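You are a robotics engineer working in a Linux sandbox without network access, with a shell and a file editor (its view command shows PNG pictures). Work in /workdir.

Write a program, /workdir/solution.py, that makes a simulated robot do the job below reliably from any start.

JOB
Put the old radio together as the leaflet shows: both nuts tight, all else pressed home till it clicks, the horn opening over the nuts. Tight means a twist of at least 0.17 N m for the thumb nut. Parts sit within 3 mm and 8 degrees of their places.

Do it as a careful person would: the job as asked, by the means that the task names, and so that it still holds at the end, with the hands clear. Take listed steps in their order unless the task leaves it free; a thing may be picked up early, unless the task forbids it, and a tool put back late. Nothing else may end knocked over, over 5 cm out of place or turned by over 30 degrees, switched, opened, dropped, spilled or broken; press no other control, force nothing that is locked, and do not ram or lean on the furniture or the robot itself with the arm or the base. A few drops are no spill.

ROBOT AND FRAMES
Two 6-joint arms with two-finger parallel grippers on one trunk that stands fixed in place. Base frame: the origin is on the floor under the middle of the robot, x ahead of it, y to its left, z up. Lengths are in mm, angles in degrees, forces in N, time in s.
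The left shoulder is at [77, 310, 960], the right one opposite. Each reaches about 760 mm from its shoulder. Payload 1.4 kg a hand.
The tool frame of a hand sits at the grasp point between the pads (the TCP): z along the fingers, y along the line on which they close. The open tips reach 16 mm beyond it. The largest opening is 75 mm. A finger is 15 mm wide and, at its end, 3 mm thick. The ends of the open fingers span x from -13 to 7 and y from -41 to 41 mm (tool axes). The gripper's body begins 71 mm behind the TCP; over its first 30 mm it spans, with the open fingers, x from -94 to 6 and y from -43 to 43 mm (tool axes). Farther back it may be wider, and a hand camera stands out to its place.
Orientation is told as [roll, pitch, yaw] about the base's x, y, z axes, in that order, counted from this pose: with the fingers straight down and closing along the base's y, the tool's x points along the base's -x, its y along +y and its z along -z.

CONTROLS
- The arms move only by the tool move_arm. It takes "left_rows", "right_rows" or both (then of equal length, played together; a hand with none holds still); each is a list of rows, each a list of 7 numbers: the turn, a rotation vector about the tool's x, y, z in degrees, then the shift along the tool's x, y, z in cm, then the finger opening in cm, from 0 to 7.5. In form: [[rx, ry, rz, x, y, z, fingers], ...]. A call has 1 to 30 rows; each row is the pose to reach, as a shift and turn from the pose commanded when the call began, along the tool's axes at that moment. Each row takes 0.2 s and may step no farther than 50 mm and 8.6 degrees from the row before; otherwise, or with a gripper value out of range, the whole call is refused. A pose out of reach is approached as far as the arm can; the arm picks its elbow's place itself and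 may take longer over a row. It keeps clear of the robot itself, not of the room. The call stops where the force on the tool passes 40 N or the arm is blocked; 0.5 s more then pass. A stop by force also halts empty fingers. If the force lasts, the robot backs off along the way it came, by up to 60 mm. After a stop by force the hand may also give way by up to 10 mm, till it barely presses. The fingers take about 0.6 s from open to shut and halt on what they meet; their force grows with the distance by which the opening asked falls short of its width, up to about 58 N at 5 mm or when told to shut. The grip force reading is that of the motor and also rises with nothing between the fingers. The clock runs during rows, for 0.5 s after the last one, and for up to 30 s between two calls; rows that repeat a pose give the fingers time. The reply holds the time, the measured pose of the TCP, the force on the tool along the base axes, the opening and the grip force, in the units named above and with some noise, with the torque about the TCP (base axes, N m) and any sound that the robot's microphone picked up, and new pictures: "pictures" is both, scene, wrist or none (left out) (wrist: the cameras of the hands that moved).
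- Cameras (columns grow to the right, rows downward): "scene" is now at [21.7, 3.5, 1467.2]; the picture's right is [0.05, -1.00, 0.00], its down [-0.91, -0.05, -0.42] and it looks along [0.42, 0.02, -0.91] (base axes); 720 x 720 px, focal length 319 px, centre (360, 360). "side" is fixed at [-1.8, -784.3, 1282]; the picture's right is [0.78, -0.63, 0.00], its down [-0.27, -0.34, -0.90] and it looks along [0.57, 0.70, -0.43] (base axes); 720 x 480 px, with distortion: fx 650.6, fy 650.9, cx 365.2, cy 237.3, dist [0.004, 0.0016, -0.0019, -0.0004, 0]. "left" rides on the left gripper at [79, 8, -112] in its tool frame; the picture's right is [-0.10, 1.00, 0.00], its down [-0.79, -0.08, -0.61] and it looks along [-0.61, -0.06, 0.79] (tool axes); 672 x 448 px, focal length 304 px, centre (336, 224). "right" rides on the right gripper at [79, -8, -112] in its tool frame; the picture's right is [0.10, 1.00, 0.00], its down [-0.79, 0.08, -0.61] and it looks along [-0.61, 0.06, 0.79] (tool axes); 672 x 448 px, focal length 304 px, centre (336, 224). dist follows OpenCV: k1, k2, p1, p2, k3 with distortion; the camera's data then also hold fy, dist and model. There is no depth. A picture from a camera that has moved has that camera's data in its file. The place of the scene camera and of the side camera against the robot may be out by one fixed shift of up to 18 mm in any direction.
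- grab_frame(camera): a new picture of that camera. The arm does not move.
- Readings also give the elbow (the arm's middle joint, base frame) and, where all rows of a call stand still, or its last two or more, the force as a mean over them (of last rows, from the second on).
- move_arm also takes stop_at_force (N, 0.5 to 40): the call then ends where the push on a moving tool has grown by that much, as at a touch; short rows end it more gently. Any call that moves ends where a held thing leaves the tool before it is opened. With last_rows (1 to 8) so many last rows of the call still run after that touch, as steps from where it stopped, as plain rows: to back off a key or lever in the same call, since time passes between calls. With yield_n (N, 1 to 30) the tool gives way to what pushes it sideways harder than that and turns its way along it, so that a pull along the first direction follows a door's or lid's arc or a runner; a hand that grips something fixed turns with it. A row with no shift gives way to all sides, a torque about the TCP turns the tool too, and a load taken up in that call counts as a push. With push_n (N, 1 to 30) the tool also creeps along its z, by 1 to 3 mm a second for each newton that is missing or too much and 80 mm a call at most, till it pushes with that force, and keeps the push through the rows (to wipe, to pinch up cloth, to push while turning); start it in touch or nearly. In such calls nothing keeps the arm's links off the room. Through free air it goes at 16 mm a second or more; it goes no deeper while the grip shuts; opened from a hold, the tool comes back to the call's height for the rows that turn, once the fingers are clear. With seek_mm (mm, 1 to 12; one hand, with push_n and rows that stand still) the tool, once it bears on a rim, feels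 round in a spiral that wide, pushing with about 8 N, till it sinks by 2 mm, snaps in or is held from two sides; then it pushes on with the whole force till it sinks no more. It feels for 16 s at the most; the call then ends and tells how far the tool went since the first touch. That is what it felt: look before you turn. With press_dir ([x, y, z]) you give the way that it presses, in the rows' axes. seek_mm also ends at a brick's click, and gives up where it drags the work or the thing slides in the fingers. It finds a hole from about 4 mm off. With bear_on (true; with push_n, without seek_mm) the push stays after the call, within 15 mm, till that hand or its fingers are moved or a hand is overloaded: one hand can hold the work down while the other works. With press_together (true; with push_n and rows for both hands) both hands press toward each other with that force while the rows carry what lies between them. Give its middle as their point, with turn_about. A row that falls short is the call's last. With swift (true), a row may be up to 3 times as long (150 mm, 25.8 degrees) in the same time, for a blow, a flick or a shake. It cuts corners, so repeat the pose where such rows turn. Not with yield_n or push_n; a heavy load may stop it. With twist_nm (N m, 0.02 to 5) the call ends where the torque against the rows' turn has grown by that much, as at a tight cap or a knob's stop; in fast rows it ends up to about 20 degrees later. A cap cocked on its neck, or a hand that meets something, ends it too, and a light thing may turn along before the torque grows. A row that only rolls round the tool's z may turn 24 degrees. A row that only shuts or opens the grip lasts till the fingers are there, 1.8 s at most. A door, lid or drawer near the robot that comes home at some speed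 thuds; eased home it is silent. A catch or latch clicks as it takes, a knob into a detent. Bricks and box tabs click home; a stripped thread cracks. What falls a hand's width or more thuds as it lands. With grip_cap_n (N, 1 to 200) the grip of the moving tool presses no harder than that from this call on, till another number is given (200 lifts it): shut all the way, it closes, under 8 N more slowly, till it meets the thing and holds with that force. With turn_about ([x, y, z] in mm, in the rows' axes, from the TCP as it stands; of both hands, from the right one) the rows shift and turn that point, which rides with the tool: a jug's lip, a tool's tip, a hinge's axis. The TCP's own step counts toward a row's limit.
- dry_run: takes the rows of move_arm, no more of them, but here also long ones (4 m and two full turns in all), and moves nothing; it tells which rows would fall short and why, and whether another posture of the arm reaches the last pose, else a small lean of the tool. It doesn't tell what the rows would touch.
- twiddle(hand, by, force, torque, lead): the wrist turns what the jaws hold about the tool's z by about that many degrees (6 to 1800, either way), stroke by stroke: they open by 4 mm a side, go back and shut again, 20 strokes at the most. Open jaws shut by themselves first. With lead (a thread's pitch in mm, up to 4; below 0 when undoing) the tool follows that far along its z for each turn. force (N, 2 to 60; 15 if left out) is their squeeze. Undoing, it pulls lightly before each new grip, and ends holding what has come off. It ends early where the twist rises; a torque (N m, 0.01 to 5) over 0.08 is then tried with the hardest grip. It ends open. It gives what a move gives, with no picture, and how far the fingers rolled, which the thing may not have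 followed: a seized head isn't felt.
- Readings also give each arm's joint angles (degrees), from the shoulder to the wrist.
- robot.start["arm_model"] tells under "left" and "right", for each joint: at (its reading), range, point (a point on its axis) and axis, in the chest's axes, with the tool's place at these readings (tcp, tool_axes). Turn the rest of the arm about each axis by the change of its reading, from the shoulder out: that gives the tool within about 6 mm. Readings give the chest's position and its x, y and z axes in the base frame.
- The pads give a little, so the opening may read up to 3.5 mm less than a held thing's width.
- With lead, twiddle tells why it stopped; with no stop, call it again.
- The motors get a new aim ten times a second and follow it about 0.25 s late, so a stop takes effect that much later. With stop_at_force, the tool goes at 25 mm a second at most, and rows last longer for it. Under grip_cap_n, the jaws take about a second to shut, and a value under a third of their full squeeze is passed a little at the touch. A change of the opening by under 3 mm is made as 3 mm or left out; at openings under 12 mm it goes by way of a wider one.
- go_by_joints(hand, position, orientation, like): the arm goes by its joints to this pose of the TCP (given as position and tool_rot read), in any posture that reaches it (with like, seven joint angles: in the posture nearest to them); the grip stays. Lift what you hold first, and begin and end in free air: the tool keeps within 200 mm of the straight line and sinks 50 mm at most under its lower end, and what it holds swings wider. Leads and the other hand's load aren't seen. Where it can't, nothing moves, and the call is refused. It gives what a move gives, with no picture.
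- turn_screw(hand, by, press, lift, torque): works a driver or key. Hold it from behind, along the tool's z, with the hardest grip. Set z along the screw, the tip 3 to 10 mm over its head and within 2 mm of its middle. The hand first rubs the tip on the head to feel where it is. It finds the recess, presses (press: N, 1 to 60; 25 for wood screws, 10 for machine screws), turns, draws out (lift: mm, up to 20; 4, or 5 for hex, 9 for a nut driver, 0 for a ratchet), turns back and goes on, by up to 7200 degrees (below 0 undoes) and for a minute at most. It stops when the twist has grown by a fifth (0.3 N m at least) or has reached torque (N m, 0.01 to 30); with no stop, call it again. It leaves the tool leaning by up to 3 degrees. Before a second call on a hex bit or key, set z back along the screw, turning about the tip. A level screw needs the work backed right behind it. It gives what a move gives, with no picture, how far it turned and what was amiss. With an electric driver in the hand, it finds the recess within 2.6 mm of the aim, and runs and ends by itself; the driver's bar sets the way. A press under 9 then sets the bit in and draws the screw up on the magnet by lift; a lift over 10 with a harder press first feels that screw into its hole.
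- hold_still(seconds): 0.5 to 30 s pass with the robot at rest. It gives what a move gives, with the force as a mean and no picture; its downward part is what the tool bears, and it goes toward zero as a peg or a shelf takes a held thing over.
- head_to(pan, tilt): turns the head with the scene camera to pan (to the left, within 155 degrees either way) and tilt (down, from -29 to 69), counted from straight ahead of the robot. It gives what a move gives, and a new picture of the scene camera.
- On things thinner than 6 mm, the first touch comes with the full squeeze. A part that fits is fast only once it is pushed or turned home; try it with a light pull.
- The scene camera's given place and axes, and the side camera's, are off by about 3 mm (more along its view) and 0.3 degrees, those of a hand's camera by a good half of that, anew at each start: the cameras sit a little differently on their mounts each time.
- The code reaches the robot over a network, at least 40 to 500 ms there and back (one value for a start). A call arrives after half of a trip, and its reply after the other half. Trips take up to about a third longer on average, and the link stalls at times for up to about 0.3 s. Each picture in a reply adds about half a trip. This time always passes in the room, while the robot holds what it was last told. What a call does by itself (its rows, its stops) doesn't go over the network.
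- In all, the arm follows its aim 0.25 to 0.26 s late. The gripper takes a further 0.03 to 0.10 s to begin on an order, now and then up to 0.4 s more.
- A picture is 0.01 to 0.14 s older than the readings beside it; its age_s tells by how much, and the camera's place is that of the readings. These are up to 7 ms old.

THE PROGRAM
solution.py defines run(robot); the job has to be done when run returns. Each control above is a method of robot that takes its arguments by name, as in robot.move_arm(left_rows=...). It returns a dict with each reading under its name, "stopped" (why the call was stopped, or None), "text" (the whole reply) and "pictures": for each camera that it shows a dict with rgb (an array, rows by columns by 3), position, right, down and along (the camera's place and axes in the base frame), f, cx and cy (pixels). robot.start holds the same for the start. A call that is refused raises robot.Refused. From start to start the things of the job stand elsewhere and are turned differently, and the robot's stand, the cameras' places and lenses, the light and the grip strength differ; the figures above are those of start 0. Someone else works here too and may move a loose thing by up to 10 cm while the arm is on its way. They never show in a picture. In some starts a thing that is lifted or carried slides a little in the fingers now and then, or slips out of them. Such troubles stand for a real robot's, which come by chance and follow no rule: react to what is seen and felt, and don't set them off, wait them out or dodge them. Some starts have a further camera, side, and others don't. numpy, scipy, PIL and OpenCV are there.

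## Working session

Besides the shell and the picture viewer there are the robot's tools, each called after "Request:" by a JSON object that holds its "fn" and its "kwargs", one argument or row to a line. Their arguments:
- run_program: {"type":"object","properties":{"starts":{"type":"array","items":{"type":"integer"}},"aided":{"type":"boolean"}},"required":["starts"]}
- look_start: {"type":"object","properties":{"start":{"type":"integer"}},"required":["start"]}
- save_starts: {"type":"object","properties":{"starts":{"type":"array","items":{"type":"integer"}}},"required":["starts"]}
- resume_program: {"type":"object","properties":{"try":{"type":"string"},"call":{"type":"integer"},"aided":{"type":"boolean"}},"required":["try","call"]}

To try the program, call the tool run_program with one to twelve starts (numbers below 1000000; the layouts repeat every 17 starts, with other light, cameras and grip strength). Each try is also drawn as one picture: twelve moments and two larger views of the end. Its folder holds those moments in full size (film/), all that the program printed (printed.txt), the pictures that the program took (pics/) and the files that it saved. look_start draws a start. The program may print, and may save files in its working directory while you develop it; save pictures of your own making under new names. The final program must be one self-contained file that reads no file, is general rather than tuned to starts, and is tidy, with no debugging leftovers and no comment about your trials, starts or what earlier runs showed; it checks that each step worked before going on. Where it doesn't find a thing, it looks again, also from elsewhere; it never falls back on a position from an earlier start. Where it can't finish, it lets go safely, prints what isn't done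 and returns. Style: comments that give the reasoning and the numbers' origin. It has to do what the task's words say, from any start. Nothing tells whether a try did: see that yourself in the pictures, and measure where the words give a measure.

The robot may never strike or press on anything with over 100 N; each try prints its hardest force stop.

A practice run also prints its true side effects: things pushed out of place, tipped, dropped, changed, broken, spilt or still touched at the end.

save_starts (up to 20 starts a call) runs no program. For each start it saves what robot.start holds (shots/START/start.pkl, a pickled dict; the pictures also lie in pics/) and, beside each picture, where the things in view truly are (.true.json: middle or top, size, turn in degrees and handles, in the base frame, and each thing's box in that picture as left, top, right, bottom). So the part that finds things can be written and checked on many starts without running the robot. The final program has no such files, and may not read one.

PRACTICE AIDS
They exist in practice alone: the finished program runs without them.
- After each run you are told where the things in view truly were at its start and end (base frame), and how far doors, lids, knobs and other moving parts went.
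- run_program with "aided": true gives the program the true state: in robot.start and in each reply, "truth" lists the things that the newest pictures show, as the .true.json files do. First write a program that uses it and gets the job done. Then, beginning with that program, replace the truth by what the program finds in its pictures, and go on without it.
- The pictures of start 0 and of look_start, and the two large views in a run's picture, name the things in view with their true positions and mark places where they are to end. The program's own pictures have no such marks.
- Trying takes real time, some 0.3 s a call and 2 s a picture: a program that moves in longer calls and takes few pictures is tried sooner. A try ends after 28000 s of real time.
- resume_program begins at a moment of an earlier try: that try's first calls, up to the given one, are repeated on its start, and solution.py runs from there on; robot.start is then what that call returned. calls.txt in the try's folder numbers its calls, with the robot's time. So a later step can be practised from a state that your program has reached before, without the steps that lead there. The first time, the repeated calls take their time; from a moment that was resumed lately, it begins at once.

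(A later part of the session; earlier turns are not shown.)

```bash
cd /workdir; cat src/f_plan.py
```

```text
# ---------------------------------------------------------------------------------------------
# Planning: which hand takes a part how, whether it has to be laid down on the way, and by which
# route the arm goes. Costs are in no unit; laying a part down and taking it again counts 5.
# ---------------------------------------------------------------------------------------------

# The fingers open this much wider than the part, come from this far back along their own line,
# and a part is lifted or lowered straight by this much.
ROOM, STAND_OFF, LIFT = 14, 55, 35
# To let go of a part that sits in its place, less will do.
RELEASE = 6

# One carry of a thing: by which arm and grip, from which pose to which, and whether that is its seat.
Move = namedtuple("Move", "thing arm grip start end final")


def keep_sound_grips(kind):
    """Drops the grips in which, or on the way to which, the hand meets the part elsewhere."""
    def room(gaps, off):
        centres = carry(kind.grips @ shift(off), hand_at(gaps))
        near = kind.shape.quick_distance(centres.reshape(-1, 3)).reshape(centres.shape[:2])
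        return (near - HAND_BALLS[:, 3]).min(1)

    sound = room(kind.widths + 1, 0 * X) > -0.6
    if kind in (GREEN_COIL, BLUE_COIL):
        # A coil's ring stands out beyond its base, so a hand that is a little off would catch it.
        sound &= np.minimum(room(kind.widths + 5, 3 * X), room(kind.widths + 5, -3 * X)) > -0.6
    for back in range(0, STAND_OFF, 9):
        sound &= room(kind.widths + ROOM, -back * Z) > 2.5
    kind.grips, kind.widths, kind.costs = kind.grips[sound], kind.widths[sound], kind.costs[sound]


for _kind in set(PARTS):
    keep_sound_grips(_kind)


def squared(kind, T):
    """The same pose of a round part, spun so that its y axis is level if it lies."""
    if not kind.round or abs(T[2, 2]) > 0.9:
        return T
    return T @ turn(Z, np.degrees(np.arctan2(T[2, 1], T[2, 0])))


def reach_cost(arm, tools, back=STAND_OFF):
    """How hard it is for the arm to be at these poses, above them and back from them."""
    q = np.array([arm.joints(T) for T in (tools, shift(LIFT * Z) @ tools, tools @ shift(-back * Z))])
    slack = arm.slack(q).min(0)
    # How many mm the arm could still stretch: near its full length a degree is worth very little.
    spare = 2 * UPPER_ARM * (1 - np.cos(np.radians(q[..., 2].min(0) - STRETCHED) / 2))
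    costs = 2.5 * np.exp(-np.maximum(slack, 0) / 6) + 3 * np.exp(-spare / 10)
    return np.where(slack > 0, costs, np.inf)


def room_cost(bench, arm, thing, tools, widths, room, back, table_grace):
    """How near the hand comes to other things at these poses and on its way there and back."""
    stages = [(tools @ shift(-way * Z), widths + room, way / 8) for way in back * np.r_[0, 0.2, 0.5, 1]]
    stages += [(shift(way * Z) @ tools, widths, way / 8) for way in (0, LIFT / 2, LIFT)]
    near = np.min([bench.clearance(*arm.balls(arm.joints(T), gap), thing, table_grace) - spare
                   for T, gap, spare in stages], 0)
    return np.where(near > 1, 8 / np.maximum(near, 1), np.inf)


def table_grips(kind, T, level):
    """The spins and grips by which a part that lies like T can be taken, with their costs."""
    spins, grips = grid(range(len(kind.spins)), range(len(kind.grips))).astype(int).T
    tools = T @ kind.spins[spins] @ kind.grips[grips]
    some = tools[:, 2, 2] < 0.2
    spins, grips, tools = spins[some], grips[some], tools[some]
    heights = carry(tools, hand_at(kind.widths[grips] + ROOM))[..., 2] - HAND_BALLS[:, 3] - level
    height, camera = heights.min(1), carry(tools, (79, 0, -112))[:, 2] - level
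    # Pads that close aslant shove the part, and a camera near the table sees depths badly.
    costs = (np.minimum((tools[:, 2, 1] / 0.2) ** 2, 2.5) + np.maximum(90 - camera, 0) / 40
             + 4 / np.maximum(height, 1) + kind.costs[grips])
    return spins[height > 0], grips[height > 0], costs[height > 0]


class Stop:
    """A pose at which a part is taken or left, and for each hand and grip the best way to."""

    def __init__(self, T, grip_count):
        self.T, self.checked = T, False
        self.costs, self.spins = np.full((2, grip_count), np.inf), np.zeros((2, grip_count), int)

    def note(self, hand, spins, grips, costs):
        self.costs[hand] = np.inf
        order = np.argsort(-costs)
        self.costs[hand, grips[order]], self.spins[hand, grips[order]] = costs[order], spins[order]


class Planner:
    def __init__(self, bench, arms):
        self.bench, self.arms, self.random = bench, arms, np.random.default_rng(0)

    def weigh(self, arm, thing, T, spins, grips, costs, room=ROOM, back=STAND_OFF):
        tools = T @ thing.kind.spins[spins] @ thing.kind.grips[grips]
        costs = costs + reach_cost(arm, tools, back)
        some = np.isfinite(costs)
        if some.any():
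            costs[some] += room_cost(self.bench, arm, thing, tools[some],
                                     thing.kind.widths[grips[some]], room, back, 30 * (room == ROOM))
        return costs

    def on_table(self, thing, T):
        kind = thing.kind
        stop = Stop(squared(kind, T), len(kind.grips))
        # If it seems to lie in the table, it is the table's height that is out.
        level = min(self.bench.level(carry(T, kind.shape.middle)), carry(T, kind.shape.points)[:, 2].min())
        spins, grips, costs = table_grips(kind, stop.T, level)
        for hand, arm in enumerate(self.arms):
            stop.note(hand, spins, grips, self.weigh(arm, thing, stop.T, spins, grips, costs))
        stop.checked = True
        return stop

    def at_seat(self, thing, T):
        kind = thing.kind
        stop = Stop(T, len(kind.grips))
        spins, grips = grid(range(len(kind.spins)), range(len(kind.grips))).astype(int).T
        # The camera has to see the panel from above.
        camera = T @ kind.spins[spins] @ kind.grips[grips] @ self.arms[0].mount
        height = camera[:, 2, 3] - self.bench.cabinet[2, 3]
        base = kind.costs[grips] + np.where(height > 15, np.maximum(70 - height, 0) / 30, np.inf)
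        if kind is not HORN:
            # The picture ends 36 degrees from its middle, and the socket should lie well in it.
            _, down, along = carry(inv(camera), T[:3, 3]).T
            base += np.maximum(np.degrees(np.arctan2(np.abs(down), along)) - 26, 0) / 3
            # Nor should the parts that are in place already hide it.
            marks = np.c_[T[:2, 3] + grid((-9, 9), (-9, 9)), [self.bench.cabinet[2, 3] + 17] * 4]
            some = np.isfinite(base)
            base[some] += 6 * self.bench.hidden(marks, camera[some, :3, 3] + 10 * Z, thing).mean(1)
        for hand, arm in enumerate(self.arms):
            if kind is NUT:
                costs = self.weigh(arm, thing, T, spins, grips, base, RELEASE, 0)
                costs = stroke_costs(costs.reshape(len(kind.spins), -1)).ravel()
            else:
                costs = self.weigh(arm, thing, T, spins, grips, base, RELEASE, 30)
                # The joints need room to wind up for the push, and the less of that the better.
                some = np.isfinite(costs)
                q = arm.joints(T @ kind.spins[spins[some]] @ kind.grips[grips[some]])
                wound = arm.wound(q, -(8 if kind is LINK else 24) * Z)
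                # At 20 degrees a wrist joint counts as blocked.
                most = np.abs(wound - q).max(1)
                costs[some] += most / 20 + np.maximum(most - 15, 0) / 2 + np.maximum(-arm.slack(wound), 0)
            stop.note(hand, spins, grips, costs)
        return stop

    def spare_places(self, thing, away_from):
        """Stops on the free table, weighed by reach alone as yet."""
        bench, kind, stops = self.bench, thing.kind, []
        spots = grid(range(250, int(bench.wall), 40), range(-560, 561, 40), [bench.table])
        spots = spots[bench.inland(spots) > 45]
        if away_from:
            spots = spots[np.linalg.norm(spots - away_from.middle, axis=1) > 110 + kind.shape.radius]
        # To be set upright again, what has fallen over may have to lie on its side for a while.
        for rest in kind.rests[:None if thing.lost is not None else kind.usual]:
            poses = (shift(spots)[:, None] @ kind.lying((0, 0, 0), 20, [rest])).reshape(-1, 4, 4)
            poses = poses @ inv(rest) @ squared(kind, rest)
            outline = kind.shape.sparse[::len(kind.shape.sparse) // 40 + 1]
            room = bench.clearance(carry(poses, outline), 0, thing, table_grace=99)
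            poses, room = poses[room > 16], room[room > 16]
            spins, grips, base = table_grips(kind, squared(kind, rest), 0)
            least = np.full(len(kind.grips), np.inf)
            np.minimum.at(least, grips, base)
            spins, grips, base = [a[base < least[grips] + 0.3] for a in (spins, grips, base)]
            tools = poses[:, None] @ (kind.spins[spins] @ kind.grips[grips])
            new = [Stop(T, len(kind.grips)) for T in poses]
            # What slips from the fingers near the table's rim goes over it.
            risk = 30 / room + np.maximum(130 - bench.inland(poses[:, :3, 3]), 0) / 40
            for hand, arm in enumerate(self.arms):
                costs = base + reach_cost(arm, tools) + risk[:, None]
                for stop, row in zip(new, costs):
                    stop.note(hand, spins, grips, row)
            stops += new
        return stops

    def resting_place(self, arm):
        """Poses of part and tool to lay the held part down as it sits in the fingers; or None."""
        thing = copy.copy(arm.held)
        thing.kind = kind = copy.copy(thing.kind)
        kind.grips, kind.widths, kind.costs = inv(arm.grip)[None], np.array([arm.opening]), np.zeros(1)
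        hand, at = self.arms.index(arm), arm.part[:3, 3]

        def cost(stop):
            return stop.costs[hand, 0] + np.linalg.norm(stop.T[:3, 3] - at) / 150

        stops = [self.on_table(thing, stop.T) for stop in sorted(self.spare_places(thing, None), key=cost)[:30]]
        stop = min(stops, key=cost, default=None)
        if stop is None or cost(stop) == np.inf:
            return None
        end = stop.T @ kind.spins[stop.spins[hand, 0]]
        return end, end @ kind.grips[0]

    def next_move(self, thing, shunned, away_from=None):
        """The first move of the cheapest way to the thing's seat, or None.

        shunned:   an extra cost for each hand and grip, for those that went wrong before.
        away_from: another thing; this one is then only to be moved out of that one's way.
        """
        seat = self.bench.cabinet @ SEATS[self.bench.things.index(thing)]
        first, last = self.on_table(thing, thing.T), self.at_seat(thing, seat)
        take, fit = first.costs + shunned, last.costs + shunned
        best, target = take + fit + (np.inf if away_from else 0), last
        stops = self.spare_places(thing, away_from) if best.min() > 9 and take.min() < np.inf else []
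        if stops:
            costs = np.array([stop.costs for stop in stops])
            for _ in range(200):
                # What it costs from each spare place on, directly or by way of one more.
                direct = (costs + fit).min((1, 2))
                onward = 5 + (costs + direct[:, None, None]).min(0)
                rest = np.minimum(direct, (costs + onward).min((1, 2)))
                total = take + 5 + costs + rest[:, None, None]
                k = total.min((1, 2)).argmin()
                if total[k].min() >= best.min():
                    break
                used = [k]
                if rest[k] < direct[k]:
                    hand, grip = np.unravel_index((costs[k] + onward).argmin(), onward.shape)
                    used.append((costs[:, hand, grip] + direct).argmin())
                if all(stops[i].checked for i in used):
                    best, target = total[k], stops[k]
                    break
                for i in used:
                    if not stops[i].checked:
                        stops[i] = self.on_table(thing, stops[i].T)
                        costs[i] = np.maximum(costs[i], stops[i].costs)
        if not np.isfinite(best.min()):
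            return None
        hand, grip = np.unravel_index(best.argmin(), best.shape)
        spins = thing.kind.spins
        TRACE("plan", thing, hand, grip, best.min(), take[hand, grip], target.costs[hand, grip], target is last)
        return Move(thing, self.arms[hand], grip, first.T @ spins[first.spins[hand, grip]],
                    target.T @ spins[target.spins[hand, grip]], target is last)

    def turning_move(self, thing, shunned):
        """The best grip on a nut that sits on its stud."""
        stop = self.at_seat(thing, self.bench.cabinet @ thing.place)
        costs = stop.costs + shunned
        if not np.isfinite(costs.min()):
            raise Setback("no hand can turn it")
        hand, grip = np.unravel_index(costs.argmin(), costs.shape)
        T = stop.T @ NUT.spins[stop.spins[hand, grip]]
        return Move(thing, self.arms[hand], grip, T, T, True)

    def hindrances(self, thing):
        """The neighbours without which the thing would be much easier to take, the worst first."""
        costs, now = {}, self.on_table(thing, thing.T).costs.min()
        for other in self.bench.neighbours(thing, 90):
            if other.kind is not HOLDER:
                T, other.T = other.T, None
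                costs[other] = self.on_table(thing, thing.T).costs.min()
                other.T = T
        return sorted([other for other in costs if costs[other] < now - 5 or now == np.inf], key=costs.get)

    def other(self, arm):
        return self.arms[arm is self.arms[0]]

    def apart(self, arm, centres, radii):
        """The least room that each set of balls has from the other arm and its load."""
        other = self.other(arm)
        if other.away:
            return np.full(centres.shape[:-2], np.inf)
        balls, sizes = other.balls(other.q, other.opening)
        room = cdist(centres.reshape(-1, 3), balls[sizes > 8]) - sizes[sizes > 8]
        room = room.min(1)
        if other.held:
            load = other.held.kind.shape.quick_distance(carry(inv(other.part), centres.reshape(-1, 3)))
            room = np.minimum(room, load)
        return (room.reshape(centres.shape[:-1]) - radii).min(-1)

    def route(self, arm, goal, spare=0):
        """Joint angles on a clear way to `goal`: the straight one, bent as little as needs be."""
        start = arm.q
        share = (1 - np.cos(np.linspace(0, np.pi, 36))) / 2
        straight = start + share[:, None] * (goal - start)
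        waves = np.sin(np.pi * np.outer(share, (1, 2, 3))) / (1, 2, 4)

        def shortfall(paths):
            centres, radii = arm.balls(paths, arm.gap, arm.held is not None)
            room = np.minimum(self.bench.clearance(centres, radii + spare, arm.held),
                              self.apart(arm, centres, radii + 10))
            gone = np.linalg.norm(centres - centres[:, :1], axis=-1).max(-1)
            left = np.linalg.norm(centres - centres[:, -1:], axis=-1).max(-1)
            # Near its ends the way need not be freer than they are.
            wanted = np.minimum(np.minimum(room[:, :1] + 0.12 * gone, room[:, -1:] + 0.12 * left), 24)
            slack = arm.slack(paths)
            tight = np.minimum(np.minimum(slack[:, :1], slack[:, -1:]), 2) - slack
            return np.maximum(wanted - 2 - room, 0).max(1) + np.maximum(tight, 0).max(1)

        bend, worst = np.zeros((3, 6)), shortfall(straight[None])[0]
        for attempt in range(25):
            if worst == 0:
                break
            bends = bend + self.random.normal(0, 1, (16, 3, 6)) * (4, 5, 5, 6, 6, 8)
            if attempt == 0:
                # Drawing back the shoulder and raising the forearm lifts the hand.
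                bends[:] = 0
                bends[:, 0, 1:4] = grid((0, -6, -14, -26), (0, -6, -14, -26)) @ [[1, 0, 0.5], [0, 1, -0.5]]
            short = shortfall(straight + waves @ bends)
            k = np.argmin(short + 0.01 * np.abs(bends).sum((1, 2)))
            if short[k] < worst:
                bend, worst = bends[k], short[k]
        if worst > 6:
            raise Setback("no clear way for the arm")
        return straight + waves @ bend


def stroke_costs(costs):
    """For a nut the costs by spin and grip go by how far the hand can then turn it clockwise."""
    free, run = np.isfinite(costs), np.zeros(costs.shape)
    worst, going = np.where(free, costs, 0), free
    for steps in range(1, 13):
        going = going & np.roll(free, steps, 0)
        run, worst = run + going, np.where(going, np.maximum(worst, np.roll(costs, steps, 0)), worst)
    # Spins are 15 degrees apart, the nut's flats 45.
    return np.where(run >= 3, 0.3 * worst + 6 / np.maximum(run // 3, 1), np.inf)
```

```bash
cd /workdir; sed -n 1,330p src/g_work.py
```

```text
# ---------------------------------------------------------------------------------------------
# The work.
# ---------------------------------------------------------------------------------------------

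# A part finds its hole from a good mm off, and the cameras aim about as well. So it is tried at
# the points of a honeycomb round the aim, the nearest first.
SPOTS = np.vstack([(0, 0)] + [
    radius * carry(turn(Z, first + np.array([0, 180, 60, 240, 120, 300])), X)[:, :2]
    for radius, first in ((1.7, 0), (2.9, 30), (3.4, 0))])
# It hovers this far over the rim and is sent this far past it.
HOVER, PLUNGE = 3, 8.5
# A nut bites 6.5 mm above its seat and goes down by 1 mm a turn. It needs 0.17 N m, and the
# wrist's friction may add some tenths to the reading.
THREAD, TIGHT = 6.5, 0.45
# A part is given up after so many setbacks.
PATIENCE = 7
# A picture that shows nothing of use may leave a fit without data, which is a setback as well.
TROUBLES = (Setback, ValueError, IndexError, cv2.error)


class Worker:
    def __init__(self, robot):
        self.robot, self.bench = robot, Bench()
        self.arms = [Arm(robot, "left"), Arm(robot, "right")]
        self.planner, self.posts = Planner(self.bench, self.arms), []

    # ----- Getting ready

    def get_ready(self):
        for arm in self.arms:
            # The hands start high above the table and only draw farther off.
            arm.travel(np.linspace(arm.q, arm.parked, 30))
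        for pan, tilt in [(0, 56), (0, 45), (15, 62), (-15, 62)]:
            picture = self.robot.head_to(pan=pan, tilt=tilt)["pictures"]["scene"]
            if self.bench.first_sight(picture):
                break
        else:
            raise Setback("the cabinet is not to be seen")
        self.bench.survey(picture)
        TRACE("survey", self.bench, picture)
        for arm in self.arms:
            self.calibrate(arm)

    def viewpoints(self, arm, centre, nearest, farthest, aside=0, askance=0, count=3000):
        """Joint angles, well clear of everything, at which the hand's camera looks at `centre`.

        aside:   how many mm to the left or right of it they may look instead.
        askance: how many degrees to a side of the picture it may show.
        Gives also by how many degrees each line of sight slants.
        """
        yaw, tilt, lean, aside, askance, far = self.planner.random.uniform(
            (-130, -70, -35, -aside, -askance, nearest), (130, 40, 35, aside, askance, farthest),
            (count, 6)).T
        tools = turn(Z, yaw) @ turn(Y, tilt) @ turn(X, lean) @ FINGERS_DOWN
        # Off the picture's middle, by 18 degrees or to one side, the fingers do not hide it.
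        sight = carry(tools @ turn(Y, -20 - 0.6 * np.abs(askance)) @ turn(X, askance), Z)
        tools[:, :3, 3] = (centre + np.outer(aside, Y) - sight * far[:, None]
                           - carry(tools, arm.mount[:3, 3]))
        q, slant = arm.joints(tools), angle(sight, -Z)
        some = (arm.slack(q) > 8) & (slant < 60 + np.abs(askance) / 3)
        centres, radii = arm.balls(q[some], 75)
        some[some] = self.bench.clearance(centres, radii + 20) > 20
        return q[some], slant[some]

    def calibrate(self, arm):
        """Finds the joints' offsets and the camera's seat from views of the cabinet."""
        bench, sightings = self.bench, []
        views = self.viewpoints(arm, bench.cabinet[:3, 3], 220, 340, 80)[0]
        # The task's figures: joints up to 6 degrees off, the head camera up to 18 mm, a hand's
        # camera about 2 mm and 0.2 degrees. Play and sag blur each view by 0.15 degrees, 0.7 mm.
        spread, start = np.repeat([3.0, 12, 2, 0.2], (6, 3, 3, 3)), arm.errors.copy()
        blur = np.diag(np.repeat([0.15, 0.7], 3) ** 2)

        def miss(errors, q, camera):
            off = inv(arm.camera(q, errors)) @ camera
            return np.concatenate([turn_of(off), off[..., :3, 3]], -1)

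        def misses(errors):
            return np.concatenate([(errors - start) / spread] + [
                root @ miss(errors, q, camera) for q, camera, root in sightings])

        unsure = np.diag(spread ** 2)
        for _ in range(min(16, len(views))):
            slopes = np.stack([miss(arm.errors + 0.1 * step, views, arm.camera(views)) / 0.1
                               for step in np.eye(15)], -1)
            doubts = slopes @ unsure @ np.swapaxes(slopes, 1, 2)
            # The view that tells the most is next, if it is not far to go.
            k = np.argmax(np.linalg.slogdet(doubts + blur)[1] - np.abs(views - arm.q).max(1) / 60)
            goal, views = views[k], np.delete(views, k, 0)
            degrees = np.clip(2 * np.sqrt(np.diag(doubts[k])[:3].max()), 0.6, 4.5)
            try:
                self.go(arm, goal, spare=5 * degrees)
            except Setback:
                continue
            view = bench.look(arm)
            T, found, weight = bench.find_cabinet(view, arm, degrees)
            TRACE("calibration", view, CABINET, T, found, degrees)
            if found > 0.62:
                root = np.linalg.inv(np.linalg.cholesky(np.linalg.inv(weight) + blur))
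                sightings.append((arm.q, bench.cabinet @ inv(T) @ view.T, root))
                solution = least_squares(misses, arm.errors, loss="soft_l1", f_scale=2)
                arm.errors, unsure = solution.x, np.linalg.inv(solution.jac.T @ solution.jac)
                TRACE("errors", arm, solution.fun[15:])
            if len(sightings) == 7:
                return
        if len(sightings) < 4:
            raise Setback(f"the {arm.name} hand's camera does not find the cabinet")

    # ----- Moving

    def go(self, arm, goal, spare=0):
        """Takes the arm through free air to these joint angles, with the other out of the way."""
        if not self.planner.other(arm).held:
            self.park(self.planner.other(arm))
        if arm.slack(goal) < -3:
            raise Setback("it is out of reach")
        if not arm.travel(self.planner.route(arm, goal, spare)):
            raise Setback("the arm was stopped on its way")

    def park(self, arm):
        if not arm.away and not arm.travel(self.planner.route(arm, arm.parked)):
            raise Setback("the arm was stopped on its way back")

    @staticmethod
    def edge_along(arm, way):
        """Shifts the hand by `way`, or by as much of it as is within reach."""
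        path = arm.joints(line(arm.tool(), shift(way) @ arm.tool(), 4))
        some = np.logical_and.accumulate(arm.slack(path) > min(-3, arm.slack(arm.q) - 1))
        if some.any():
            arm.travel(path[some], 0.4)

    # ----- Finding

    def survey(self, afresh=False):
        for arm in self.arms:
            self.park(arm)
        for thing in self.bench.things * afresh:
            thing.T = thing.known = None
        picture = self.robot.grab_frame(camera="scene")["pictures"]["scene"]
        self.bench.survey(picture)
        TRACE("survey", self.bench, picture)

    def look_at(self, point, far, slant=0, thing=None):
        """A view of a point from about so far off and so aslant, by the hand better placed for it."""
        best, marks = (np.inf, None, None), point + grid((-8, 8), (-8, 8), [3])
        for arm in self.arms:
            views, slants = self.viewpoints(arm, point, far - 20, far + 30)
            costs = (np.abs(slants - slant) / 12 + np.abs(views - arm.q).max(1) / 50
                     - arm.side * point[1] / 200)
            if thing and len(views):
                costs += 4 * self.bench.hidden(marks, arm.camera(views)[:, :3, 3], thing).mean(1)
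            if len(views) and costs.min() < best[0]:
                best = (costs.min(), arm, views[costs.argmin()])
        _, arm, goal = best
        if arm is None:
            raise Setback("no hand's camera gets a view of it")
        self.go(arm, goal)
        return arm, self.bench.look(arm)

    def inspect(self, thing):
        """Takes a close look at a thing and its neighbours. Tells whether it is really there."""
        shape, neighbours = thing.kind.shape, self.bench.neighbours(thing, 45)
        # From straight above brass glares, a tall thing hides its foot and a fallen one does not
        # show which side is up.
        steep = shape.high[2] * thing.T[2, 2] < 70 and thing.lost is None
        for slant in (22, 45) if steep else (45, 22):
            arm, view = self.look_at(thing.middle, 195 + 1.2 * shape.radius, slant, thing)
            for other in neighbours:
                self.bench.find_loose(view, arm, other, False)
            if self.bench.find_loose(view, arm, thing, True):
                for other in neighbours:
                    if other.T is not other.known and clash(shape, thing.T, other.kind.shape, other.T):
                        other.T = None
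                return True
        return False

    def suspects(self, thing, just_laid):
        """Poses in which a thing may lie, the likeliest first. It looks about as more are wanted."""
        bench = self.bench
        if just_laid:
            yield thing.T
        for _ in range(3):
            self.survey()
            poses = [T for T in (thing.T, thing.known) if T is not None]
            if thing.lost is not None:
                poses += [shift(point) @ thing.kind.rests[0] for point in bench.news]
                poses.sort(key=lambda T: np.linalg.norm(T[:3, 3] - thing.lost))
            yield from poses[:4]
        # The hands' cameras see behind what the head's cannot.
        points = bench.cabinet[:2, 3] + grid((40, -160), (0, 300, -300))
        for x, y in points if thing.lost is None else [thing.lost[:2], *points]:
            try:
                view = self.look_at(np.array([x, y, bench.table]), 330)[1]
            except Setback:
                continue
            thing.T = None
            bench.find_things(view, [thing])
            if thing.T is not None:
                yield thing.T

    def locate(self, thing, just_laid):
        """Makes sure where a thing lies now: someone may have moved it, or it may have fallen."""
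        thing.mistakes = []
        for T in self.suspects(thing, just_laid):
            if all(np.linalg.norm(carry(T, thing.kind.shape.middle) - point) > 15 for point in thing.mistakes):
                thing.T = T
                if self.inspect(thing):
                    return
                thing.mistakes.append(thing.middle)
                thing.T, thing.known = None, None if thing.known is T else thing.known
        raise Setback("it is not to be found")

    # ----- Taking and laying down

    def take(self, move):
        bench, arm, thing, kind = self.bench, move.arm, move.thing, move.thing.kind
        width, grip = kind.widths[move.grip], kind.grips[move.grip]
        thing.T, arm.gap = move.start, width + ROOM
        self.go(arm, arm.joints(move.start @ grip @ shift(-STAND_OFF * Z)))
        if not bench.confirm(bench.look(arm), arm, thing):
            raise Setback("it is not where it was")
        aim = thing.T @ grip
        TRACE("take", thing, inv(move.start @ grip) @ aim)
        # The joints' play swallows small corrections, so a poor arrival is made again from 12 mm.
        for back in (0.6 * STAND_OFF, 12):
            ran = arm.straight(aim @ shift(-back * Z), aim)
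            off = inv(arm.tool()) @ aim
            TRACE("at grip", thing, off)
            # In free air the soft wrist ends up within 0.8 degrees of its aim.
            miss, free = np.linalg.norm(off[:3, 3] * (1, 0.5, 1)), np.linalg.norm(turn_of(off)) < 1.3
            if not (ran and free) or miss < 1.5:
                break
        if not (ran and free) or miss > 3.5:
            raise Setback("the fingers met something")
        arm.fingers(0)
        TRACE("gripped", arm, thing, width)
        if not -5 < arm.opening - width < 4.5:
            arm.fingers(width + ROOM)
            raise Setback("the fingers did not close on it as they should")
        # The pads bring it to their middle and square to them; the rest of the miss remains.
        arm.anchor = arm.grip = shift(off[:3, 3] * (1, 0, 1)) @ turn(Y, turn_of(off)[1]) @ inv(grip)
        arm.held, arm.taken = thing, (thing.T, arm.tool())
        thing.T = thing.known = None
        self.edge_along(arm, LIFT * Z)
        self.check_hold(arm)

    def check_hold(self, arm):
        """Looks how the part sits in the hand. Gives the view."""
        if not arm.loaded:
            raise Setback("it slipped out of the fingers")
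        view = self.bench.look(arm)
        self.bench.find_held(view, arm)
        return view

    def lay_down(self, arm, end, planned):
        """Lays the held part at `end`. `planned` is the tool's pose for that if it has not slid."""
        bench, thing = self.bench, arm.held
        self.go(arm, arm.joints(shift(LIFT * Z) @ planned))
        self.check_hold(arm)
        level, tool = bench.level(carry(end, thing.kind.shape.middle)), end @ inv(arm.grip)
        q = arm.joints(tool)
        if arm.slack(q) < -2 or bench.clearance(*arm.balls(q, arm.opening + ROOM)) < -2:
            # It has slid too far for that, and is let go of where it first touches.
            lowest = carry(planned @ arm.grip, thing.kind.shape.points)[:, 2].min()
            tool = shift(max(level - lowest, -2) * Z) @ planned
        # The table's height is known to some 1.5 mm. The joints' friction may once pass for a touch.
        for _ in range(2):
            if arm.straight(shift(-1.5 * Z) @ tool, speed=0.25, free=False, stop_at_force=14):
                break
        TRACE("laid", arm, arm.part @ inv(end), arm.command - arm.q)
        self.let_go(arm, ROOM)
        thing.T = thing.known = end
        if any(angle(end[2, :3], rest[2, :3]) < 10 for rest in thing.kind.rests[:thing.kind.usual]):
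            thing.lost = None
        self.edge_along(arm, -STAND_OFF * arm.tool()[:3, 2])

    @staticmethod
    def let_go(arm, room):
        arm.fingers(arm.opening + 2 + room)
        arm.held = None

    def recover(self):
        """After a setback: lays down what is held, and draws the hands off."""
        for arm in self.arms:
            if arm.loaded:
                self.edge_along(arm, LIFT * Z)
                self.check_hold(arm)
                self.lay_down(arm, *(self.planner.resting_place(arm) or arm.taken))
                continue
            if arm.held:
                arm.held.lost = arm.part[:3, 3]
            if arm.gap == 0:
                self.let_go(arm, RELEASE)
            if self.bench.clearance(*arm.balls(arm.q, arm.opening)) < 15:
                self.edge_along(arm, -STAND_OFF * arm.tool()[:3, 2])

    # ----- Fitting

    @staticmethod
    def dip(arm, seat, rim, spot, depth):
        """Brings the held part over its seat, `spot` beside it, and lowers it past the rim."""
        part, wrist = arm.part, arm.links(arm.q)[1]
        ahead = unit((seat[:3, 3] - wrist[:3, 3]) * (1, 1, 0))
        # A part that misses is swept ahead as the wrist folds, so it starts a little short.
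        over = shift((spot[0] - 0.5) * ahead + spot[1] * np.cross(Z, ahead) + (rim + HOVER) * Z) @ seat
        # The swing joint has 2 mm of backlash, so it always comes in from the same side.
        aside = shift(3 * unit(np.cross(Z, seat[:3, 3] - arm.base))) @ over
        raised = shift(max(over[2, 3] - part[2, 3], 0) * Z) @ part
        poses = [line(part, raised, 3), line(raised, aside, 3, 2), [aside], line(aside, over, 1.5), [over]]
        if depth:
            poses += [line(over, shift(-(HOVER + depth) * Z) @ over, 2)]
        path = arm.reaching(np.concatenate(poses) @ inv(arm.grip))
        if not arm.follow(np.vstack([path, path[-1]]), free=not depth):
            raise Setback("the hand was stopped over the seat")

    def watch_posts(self, arm, at):
        """Two poses of the other arm from which its camera sees the held horn's plug and `at`."""
        bench, other = self.bench, self.planner.other(arm)
        views = self.viewpoints(other, at + 15 * Z, 200, 360, askance=40, count=40000)[0]
        views = views[self.planner.apart(other, *other.balls(views, 75)) > 40][:400]
        if len(views) < 2:
            raise Setback("the other hand gets no view of its place")
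        other.fingers(75)
        cameras, view = other.camera(views), bench.look(other)
        eyes, free = cameras[:, :3, 3], cv2.erode(view.free, np.ones((21, 21)))

        def shown(points):
            """Which of these points would lie in each picture, and not behind its own fingers."""
```

```bash
cd /workdir; sed -n 330,640p src/g_work.py; cat src/z_debug.py
```

```text
            """Which of these points would lie in each picture, and not behind its own fingers."""
            pixels = view.project(carry(view.T @ inv(cameras), points))[0]
            return view.at(free, pixels.reshape(-1, 2)).reshape(len(views), -1) > 0

        # Lines of sight to the near half of the socket's rim and to the plug above it.
        toward = unit((eyes - at) * (1, 1, 0))
        marks = np.stack([at + 27 * carry(turn(Z, degrees), toward) + height * Z
                          for degrees in (-80, 0, 80) for height in (4, 25, 45)], 1)
        clear = shown(marks) & ~bench.hidden(marks, eyes)
        clear &= self.planner.apart(other, sight_lines(marks, eyes), 0) > 1
        # The neck and the bell's rim tell how it leans.
        whole = shown(carry(arm.part, HORN.shape.hoops[::3, :3])).mean(1) + shown(carry(arm.part, HORN.shape.creases[::9, :3])).mean(1)
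        costs = (6 * (~clear).mean(1) + 1.5 * (2 - whole) + np.linalg.norm(eyes - at, axis=1) / 150
                 + np.abs(angle(eyes - at, Z) - 55) / 25)
        # Depth comes from the angle between the two.
        pairs = (costs[:, None] + costs + np.abs(views[:, None] - views).max(2) / 100
                 + 60 / (1 + np.minimum(angle(eyes[:, None] - at, eyes - at), 60)))
        pair = list(np.unravel_index(pairs.argmin(), pairs.shape))
        TRACE("posts", len(views), pairs.min(), (eyes - at)[pair].tolist(), clear[pair].mean(1), whole[pair])
        return list(views[pair])

    def sight(self, arm, place, touching=False):
        """The poses of the held part's seat and of that part, as a camera sees them together."""
        bench, other = self.bench, self.planner.other(arm)
        if not arm.loaded:
            raise Setback("it slipped out of the fingers")
        if arm.held.kind is not HORN:
            view = bench.look(arm) if touching else self.check_hold(arm)
            cabinet = bench.find_socket(view, arm, place[:3, 3])
            if cabinet is None:
                raise Setback("its place is not to be seen")
            return cabinet @ place, arm.part
        # The horn's bell hides plug and socket from the hand that holds it.
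        socket, views = carry(bench.cabinet, (*place[:2, 3], 0)), []
        self.posts, other.gap = self.posts[::-1] or self.watch_posts(arm, socket), 75
        for post in self.posts:
            if np.abs(other.q - post).max() > 2:
                self.go(other, post)
            view = bench.look(other)
            view.hide_balls(*arm.balls(arm.q, arm.opening))
            cabinet = bench.find_socket(bench.without(view, arm), other, place[:3, 3])
            if cabinet is None:
                raise Setback("its place is not to be seen")
            view = bench.without(view, other, HORN.shape, shift(socket + 5 * Z - HORN.shape.middle))
            view.T = bench.cabinet @ inv(cabinet) @ view.T
            views.append(view)
        part = bench.find_horn(views, arm)
        if part is None:
            raise Setback("its plug is not to be seen")
        return bench.cabinet @ place, part

    def line_up(self, arm, place, rim):
        """Brings the held part just over its place. Gives that place as the hand sees it."""
        for _ in range(4):
            seat, part = self.sight(arm, place)
            arm.grip = inv(arm.tool()) @ part
            if arm.held.kind.round:
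                # Only its axis matters, so the hand need not turn about that.
                seat = pose(swing(part[:3, 2], seat[:3, 2])[:3, :3] @ part[:3, :3], seat[:3, 3])
            miss = inv(shift((rim + HOVER) * Z) @ seat) @ part
            TRACE("line up", arm, miss, inv(self.bench.cabinet @ place) @ seat)
            q = arm.joints(shift(np.outer((0, rim), Z)) @ seat @ inv(arm.grip))
            if self.bench.clearance(*arm.balls(q, arm.opening)).min() < -4:
                raise Setback("it sits so in the fingers that they would hit the radio")
            if np.linalg.norm(miss[:3, 3] * (1, 1, 0.5)) < 3.5 and np.linalg.norm(turn_of(miss)) < 2:
                break
            self.dip(arm, seat, rim, (0, 0), 0)
        return seat

    def thread(self, arm, place, rim):
        """Gets the held part into its hole or onto its pin. Gives its seat as it was felt."""
        for k, spot in enumerate(SPOTS):
            # A miss may shift it in the fingers, the long horn most easily.
            if k % (2 if arm.held.kind is HORN else 4) == 0:
                if k:
                    self.dip(arm, seat, rim, (0, 0), 0)
                seat = self.line_up(arm, place, rim)
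                TRACE("lined up", self, arm, seat, k)
            self.dip(arm, seat, rim, spot, PLUNGE)
            TRACE("dip", arm, seat, rim, spot)
            # Even on the rim the readings sink by 2 to 5 mm as the arm gives, so a camera decides.
            if (arm.part - seat)[2, 3] < rim - 2.5:
                arm.bear(pose(seat[:3, :3], [*arm.part[:2, 3], max(seat[2, 3], arm.part[2, 3] - 5)]), 3)
                TRACE("light", arm, seat, rim, spot)
                seen_seat, seen = self.sight(arm, place, touching=True)
                TRACE("seen", (seen - seen_seat)[:3, 3] - rim * Z)
                if (seen - seen_seat)[2, 3] < -4.5:
                    raise Setback("it does not sit in the fingers as it seemed to")
                if (seen - seen_seat)[2, 3] < rim - 4:
                    return pose(seat[:3, :3], [*arm.part[:2, 3], seat[2, 3]])
        raise Setback("it did not find its hole")

    @staticmethod
    def press_home(arm, seat, clicks):
        """Pushes harder and harder till it clicks; the task names 6 to 30 N. Tells if it is home."""
        for force in (6, 11, 16, 21, 26, 31, 36) if clicks else (6,):
            if "snap" in arm.heard or not arm.bear(seat, force):
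                break
            TRACE("push", arm, seat, force)
            # A part that is held askew jams, so the hand gives way to the couple on it.
            seat = turn(2 * arm.couple(force), 1, seat[:3, 3]) @ seat
        for force in (3, 0):
            arm.bear(seat, force)
        TRACE("push", arm, seat, 0)
        return not clicks or "snap" in arm.heard

    def stroke(self, arm, thing, nut, grip):
        """The tool's poses, degree by degree, that turn a nut as far clockwise as there is room."""
        tools = nut @ turn(Z, -np.arange(181)) @ grip
        q = arm.joints(tools[::5])
        free = (arm.slack(q) > -1) & (self.bench.clearance(*arm.balls(q, 25), thing) > -1)
        # Whole eighths of a turn, so that the fingers meet its flats again.
        span = 5 * (np.argmin(np.r_[free, False]) - 1) // 45 * 45
        if span < 45:
            raise Setback("the hand has no room to turn it")
        return tools[:span + 1]

    def start_nut(self, arm, place, rim):
        """Sets the held nut on its stud and turns it till the thread has taken it."""
        for spot in SPOTS[:9]:
            seat = self.line_up(arm, place, rim)
            TRACE("lined up", self, arm, seat, np.any(spot))
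            self.dip(arm, seat, rim, spot, 3)
            nut = pose(seat[:3, :3], arm.part[:3, 3])
            tools = self.stroke(arm, arm.held, nut, inv(arm.grip))
            arm.bear(nut, 6)
            TRACE("push", arm, seat, 6)
            path = arm.paced(arm.joints(tools), 0.9)
            for rows in np.array_split(path, 2):
                arm.aim = rows[-1]
                arm.play(arm.wound(rows, -6 * Z))
            TRACE("push", arm, seat, "turned", len(tools))
            # A nut that has bitten follows a pull of 6 mm by some 2 mm, as the arm gives.
            before = arm.tool()
            arm.straight(shift(6 * Z) @ before, free=False)
            TRACE("push", arm, seat, "pulled", (arm.tool() - before)[2, 3])
            if (arm.tool() - before)[2, 3] < 3.8:
                arm.straight(before, free=False)
                return len(tools)
            arm.travel(arm.joints(shift(7 * Z) @ tools[::-1]), 0.9)
        raise Setback("it does not take to its thread")

    @staticmethod
    def wring(arm, tools, slow):
        """Turns a nut along a stroke, the first `slow` degrees step by step.

        Gives how far it went and whether it is tight.
        """
        path, at = arm.joints(tools), 0
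        while at < len(path) - 1:
            if at < slow:
                at = min(at + 3, len(path) - 1)
                arm.follow(path[[at, at]], free=False)
            elif arm.travel(path[at:], free=False, twist_nm=0.15):
                at = len(path) - 1
            else:
                at = max(at, np.linalg.norm(turn_of(inv(tools) @ arm.tool()), axis=1).argmin())
                slow = at + 15
            TRACE("wring", at, arm, arm.torque, arm.reply[arm.name + "_ft_force"], arm.reply[arm.name + "_grasp_force"], arm.heard)
            if arm.torque[2] > TIGHT:
                return at, True
        return at, False

    def tighten(self, move):
        """Runs a nut down its stud, stroke by stroke, till two grips in a row find it tight."""
        bench, arm, thing = self.bench, move.arm, move.thing
        place, grip, width = inv(bench.cabinet) @ move.end, NUT.grips[move.grip], NUT.widths[move.grip]
        arm.gap, phase, tight = width + RELEASE + 2, 0, 0
        self.go(arm, arm.joints(shift(LIFT * Z) @ move.end @ grip))
        for k in range(70):
            if k % 3 == 0 or phase:
                cabinet = bench.find_socket(bench.look(arm), arm, place[:3, 3])
                if cabinet is None:
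                    raise Setback("its stud is not to be seen")
            nut = shift(max(THREAD - thing.turned / 360, 0) * Z) @ cabinet @ place
            tools = self.stroke(arm, thing, nut, grip)
            arm.straight(shift(14 * Z) @ tools[phase], tools[phase], speed=0.4)
            arm.fingers(0)
            TRACE("regrip", k, arm, inv(bench.cabinet) @ cabinet, arm.reply[arm.name + "_ft_force"])
            gripped, empty = abs(arm.opening - width) < 4, arm.opening < 4
            went, felt = self.wring(arm, tools[phase:], 15 * bool(tight)) if gripped else (0, False)
            thing.turned, phase = thing.turned + went, (phase + went) % 45
            tight = felt * (1 + (tight and went < 20))
            arm.fingers(width + RELEASE + 2)
            self.edge_along(arm, 14 * Z)
            TRACE("nut", self, arm, thing, tight)
            if not gripped:
                thing.place = None if empty else thing.place
                raise Setback("the fingers did not close on it as they should")
            if tight == 2:
                return
            back = shift(14 * Z) @ tools[:np.linalg.norm(turn_of(inv(tools) @ arm.tool()), axis=1).argmin() + 1]
            arm.travel(arm.joints(back[::-1]), 2.2, swift=True)
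        raise Setback("it does not get tight")

    def fit_in(self, move):
        bench, arm, thing = self.bench, move.arm, move.thing
        place, rim = inv(bench.cabinet) @ move.end, DEPTHS[bench.things.index(thing)]
        self.go(arm, arm.joints(shift((rim + 14) * Z) @ move.end @ thing.kind.grips[move.grip]))
        arm.heard, self.posts = "", []
        if thing.kind is NUT:
            thing.turned, home = self.start_nut(arm, place, rim), True
        else:
            home = self.press_home(arm, self.thread(arm, place, rim), clicks=thing.kind is not LINK)
        self.let_go(arm, RELEASE)
        thing.lost, thing.place = None, place if home else None
        self.edge_along(arm, 30 * (Z if thing.kind is NUT else -arm.tool()[:3, 2]))
        if not home:
            # It stands safely in its socket, from where another grip can take it over.
            thing.T = thing.known = shift(Z) @ move.end
            raise Setback("it did not click")
        TRACE("fitted", self, arm, thing)

    def choose(self, thing, shunned):
        """The next move: of the thing itself, or of a neighbour that lies in its way."""
        if thing.place is not None:
            return self.planner.turning_move(thing, shunned[NUT])
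        for other in self.planner.hindrances(thing):
            move = self.planner.next_move(other, shunned[other.kind], thing)
            if move:
                return move
        move = self.planner.next_move(thing, shunned[thing.kind])
        if move is None:
            # What seems to be in the way may be a mistake.
            self.survey(afresh=True)
            raise Setback("no hand can take it as it lies")
        return move

    def mount(self, thing):
        """Gets one part from wherever it lies into its place. Tells whether that worked."""
        shunned, setbacks = {kind: np.zeros((2, len(kind.grips))) for kind in PARTS}, 0
        just_laid = False
        for _ in range(20):
            move = None
            try:
                self.recover()
                if thing.place is None:
                    self.locate(thing, just_laid)
                move, just_laid = self.choose(thing, shunned), False
                if thing.place is not None:
                    self.tighten(move)
                    return True
                self.take(move)
                if not move.final:
                    self.lay_down(move.arm, move.end, move.end @ move.thing.kind.grips[move.grip])
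                    just_laid = True
                    continue
                self.fit_in(move)
                if thing.kind is not NUT:
                    return True
            except TROUBLES as setback:
                print(f"{thing.kind.name}: {setback}")
                TRACE("SETBACK", setback)
                setbacks, just_laid = setbacks + (1 if move else 3), False
                if setbacks > PATIENCE:
                    break
                if move:
                    # The next try is to differ from this one.
                    grips = move.thing.kind.grips
                    off = inv(grips[move.grip]) @ grips
                    unlike = np.linalg.norm(off[:, :3, 3], axis=1) / 20 + np.linalg.norm(turn_of(off), axis=1) / 25
                    shunned[move.thing.kind][self.arms.index(move.arm)] += 1.5 * np.exp(-unlike)
        return False

    def stand_down(self):
        """Leaves both hands empty and clear of the table."""
        for _ in range(3):
            try:
                self.recover()
                for arm in self.arms:
                    self.park(arm)
                return
            except TROUBLES as setback:
                print(f"drawing back: {setback}")
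                TRACE("SETBACK", setback)


def run(robot):
    worker, done = Worker(robot), 0
    try:
        worker.get_ready()
    except Setback as setback:
        print(setback)
    else:
        # The leaflet's order is kept, so a part that fails ends the work.
        while done < len(PARTS) and worker.mount(worker.bench.things[done]):
            done += 1
    if worker.bench.cabinet is not None:
        worker.stand_down()
    left = ", ".join(kind.name for kind in PARTS[done:])
    print(f"Not fitted: {left}." if left else "The radio is put together.")


import os, pickle, time, traceback
np.set_printoptions(precision=1, suppress=True, linewidth=200)
_LOG = open("log.txt", "a")
_N = [0]


def say(*a):
    print("%6.1f" % (time.time() - _T0[0]), *a, file=_LOG, flush=True)


_T0 = [time.time()]


def _six(T):
    return "%s %s" % (T[:3, 3], turn_of(T))


def _overlay(view, items, name, text="", pad=25, size=(420, 320), flip=True):
    im = np.clip(view.rgb, 0, 255).astype(np.uint8)
    im[view.free == 0] = im[view.free == 0] * .75 + (0, 0, 40)
    uv = np.vstack([view.project(carry(T, s.edges(carry(inv(T), view.eye))[0]))[0] for s, T in items] + [np.zeros((0, 2))])
    wh = np.array(im.shape[1::-1])
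    uv = uv[((uv >= 0) & (uv < wh)).all(1)]
    lo, hi = (np.zeros(2, int), wh) if len(uv) == 0 else (np.clip(uv.min(0) - pad, 0, wh - 20).astype(int), (uv.max(0) + pad).astype(int))
    im = im[lo[1]:hi[1], lo[0]:hi[0]]
    k = min(size[0] / im.shape[1], size[1] / im.shape[0])
    im = cv2.resize(im, None, fx=k, fy=k, interpolation=cv2.INTER_CUBIC)
    for a in np.round((uv - lo + .5) * k - .5).astype(int):
        if 0 <= a[0] < im.shape[1] and 0 <= a[1] < im.shape[0]:
            im[a[1]:a[1] + 1 + (k > 2), a[0]:a[0] + 1 + (k > 2)] = (0, 255, 255)
    im = np.ascontiguousarray(im[::-1, ::-1] if flip else im)
    _N[0] += 1
    cv2.putText(im, "%d %s %s" % (_N[0], name, text), (3, 13), 0, .45, (255, 255, 0), 1, cv2.LINE_AA)
    os.makedirs("o", exist_ok=True)
    cv2.imwrite("o/%04d_%s.jpg" % (_N[0], name), im[:, :, ::-1], [1, 92])
    return "#%d" % _N[0]


def TRACE(what, *a):
    if what in ("socket", "loose", "held", "calibration", "seated", "horn"):
        text = " ".join("%.2f" % x for x in a[3:])
        say("  ", what, _overlay(a[0], [a[1:3]], what, text), text, a[2][:3, 3], "z", np.round(a[2][:3, 2], 2).tolist())
    elif what == "survey":
        view = View(a[1])
        view.T = a[0].head_error @ view.T
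        say(what, _overlay(view, a[0].standing(), what, size=(1100, 500), flip=False), "cabinet", _six(a[0].cabinet),
            [t.kind.name for t in a[0].things if t.T is None and t.place is None])
    elif what == "look":
        os.makedirs("looks", exist_ok=True)
        spy = a[1].robot
        pickle.dump(dict(_state(a[0], [a[1]]), hand=a[1].name, reply={k: v for k, v in a[1].reply.items() if k != "pictures"}, truth=spy.last.get("truth"),
                         picture=dict(spy.last["pictures"][a[1].name], rgb=cv2.imencode(".jpg", spy.last["pictures"][a[1].name]["rgb"][:, :, ::-1], [1, 98, cv2.IMWRITE_JPEG_SAMPLING_FACTOR, cv2.IMWRITE_JPEG_SAMPLING_FACTOR_444])[1])),
                    open("looks/%04d.pkl" % spy.n, "wb"))
        say("   look", spy.n)
    elif what in ("dip", "light", "push"):
        arm, seat, r = a[0], a[1], a[0].reply
        say("   ", what, a[2:] if what == "push" else a[3], "->", (arm.part - seat)[:3, 3] - (0 if what == "push" else a[2] * Z), "turn", turn_of(arm.part @ inv(seat)), "F", r[arm.name + "_ft_force"], "T", r[arm.name + "_wrist_torque"], "lag", arm.command - arm.q, arm.heard)
    elif what == "lined up":
        say("  lined up: tilt %.0f" % angle(a[1].tool()[:3, 2], -Z), "eye", (inv(a[0].bench.cabinet) @ a[1].camera(a[1].q))[:3, 3] - (inv(a[0].bench.cabinet) @ a[2])[:3, 3], "gap", a[1].opening)
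        if not a[3]:
            keep_state(a[0], "lined%d" % a[0].bench.things.index(a[1].held))
    elif what == "fitted":
        w, arm, thing = a
        view = w.bench.look(arm)
        cab = w.bench.find_socket(view, arm, thing.place[:3, 3])
        if cab is not None:
            seat = cab @ thing.place
            T, found, _ = view.fit(thing.kind.shape, seat, seat, (2, 2, 2, 2, 2, 4), (3, 3, 2, 2, 1, 1, 1))
            TRACE("seated", view, thing.kind.shape, T, found)
            say("FITTED", thing.kind.name, "rel", _six(inv(seat) @ T), "truth", _truth_off(w, thing))
        keep_state(w, "done%d" % w.bench.things.index(thing))
    elif what == "nut":
        w, arm, thing, tight = a
        truth = []
        if tight or thing.turned > 1800:
            w.robot.grab_frame(camera=arm.name)
            truth = _truth_off(w, thing)
        say("  nut turned", thing.turned, "tight", tight, truth)
    elif what == "SETBACK" and not isinstance(a[0], Setback):
        say("SETBACK CRASH", "".join(traceback.format_exception(a[0])))
    elif what == "errors":
        say("  ", what, a[0].name, a[0].errors, "rms %.2f" % np.sqrt(np.mean(a[1] ** 2)))
    elif what == "plan":
        G = a[0].kind.grips[a[2]]
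        say("PLAN", a[0].kind.name, "LR"[a[1]], "grip", a[2], "at", G[:3, 3], "z", np.round(G[:3, 2], 2).tolist(), "cost %.1f take %.1f put %.1f" % a[3:6], "final" if a[6] else "spare")
    else:
        say(" ", what, *[_six(x) if isinstance(x, np.ndarray) and x.shape == (4, 4) else "%s gap %.1f" % (x.name, x.opening) if isinstance(x, Arm)
                         else x.kind.name if isinstance(x, Thing) else "%.2f" % x if isinstance(x, float) else x for x in a])


class Spy:
    """Logs every call and keeps the pictures' data."""

    def __init__(self, robot):
        self.robot, self.start, self.Refused, self.n, self.last = robot, robot.start, robot.Refused, 0, robot.start
        self.calls = open("replies.txt", "a")

    def __getattr__(self, name):
        def call(**kw):
            r = self.last = getattr(self.robot, name)(**kw)
            self.n += 1
            opts = {k: (len(v) if k.endswith("rows") and isinstance(v, list) else np.round(v, 2).tolist() if isinstance(v, list) else v) for k, v in kw.items()}
            print("=== %d %s %s\n%s" % (self.n, name, opts, r["text"]), file=self.calls, flush=True)
            if r.get("stopped"):
                say("  call", self.n, "STOPPED", r["stopped"])
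            return r
        return call


def _state(bench, arms):
    return dict(bench={k: v for k, v in vars(bench).items() if k not in ("things", "before")}, things=[(t.T, t.place) for t in bench.things], turned=[t.turned for t in bench.things],
                arms=[dict(errors=a.errors, gap=a.gap, aim=a.aim, command=a.command, wood=a.wood, grip=a.grip, anchor=a.anchor, taken=a.taken, held=bench.things.index(a.held) if a.held else None) for a in arms])


def _truth_off(w, thing):
    word = thing.kind.name.split()[-1]
    truth = w.robot.last.get("truth") or []
    return [(t["centre"], t["yaw"], t["tilt"]) for t in truth if word in t["name"] and np.linalg.norm((np.array(t["centre"]) - (w.bench.cabinet @ thing.place)[:3, 3])[:2]) < 30]


def keep_state(w, name):
    pickle.dump(dict(_state(w.bench, w.arms), before=w.bench.before.astype(np.uint8)), open("state_%s.pkl" % name, "wb"))
    say("STATE", name, "call", w.robot.n)


def load_state(w, path):
    state = pickle.load(open(path, "rb"))
    vars(w.bench).update(state["bench"])
    w.bench.before = state.get("before")
    for t, (T, place) in zip(w.bench.things, state["things"]):
        t.T, t.place = T, place
    for t, turned in zip(w.bench.things, state.get("turned", [])):
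        t.turned = turned
    for a, s in zip(w.arms, state["arms"]):
        vars(a).update(s, held=None if s["held"] is None else w.bench.things[s["held"]])
```

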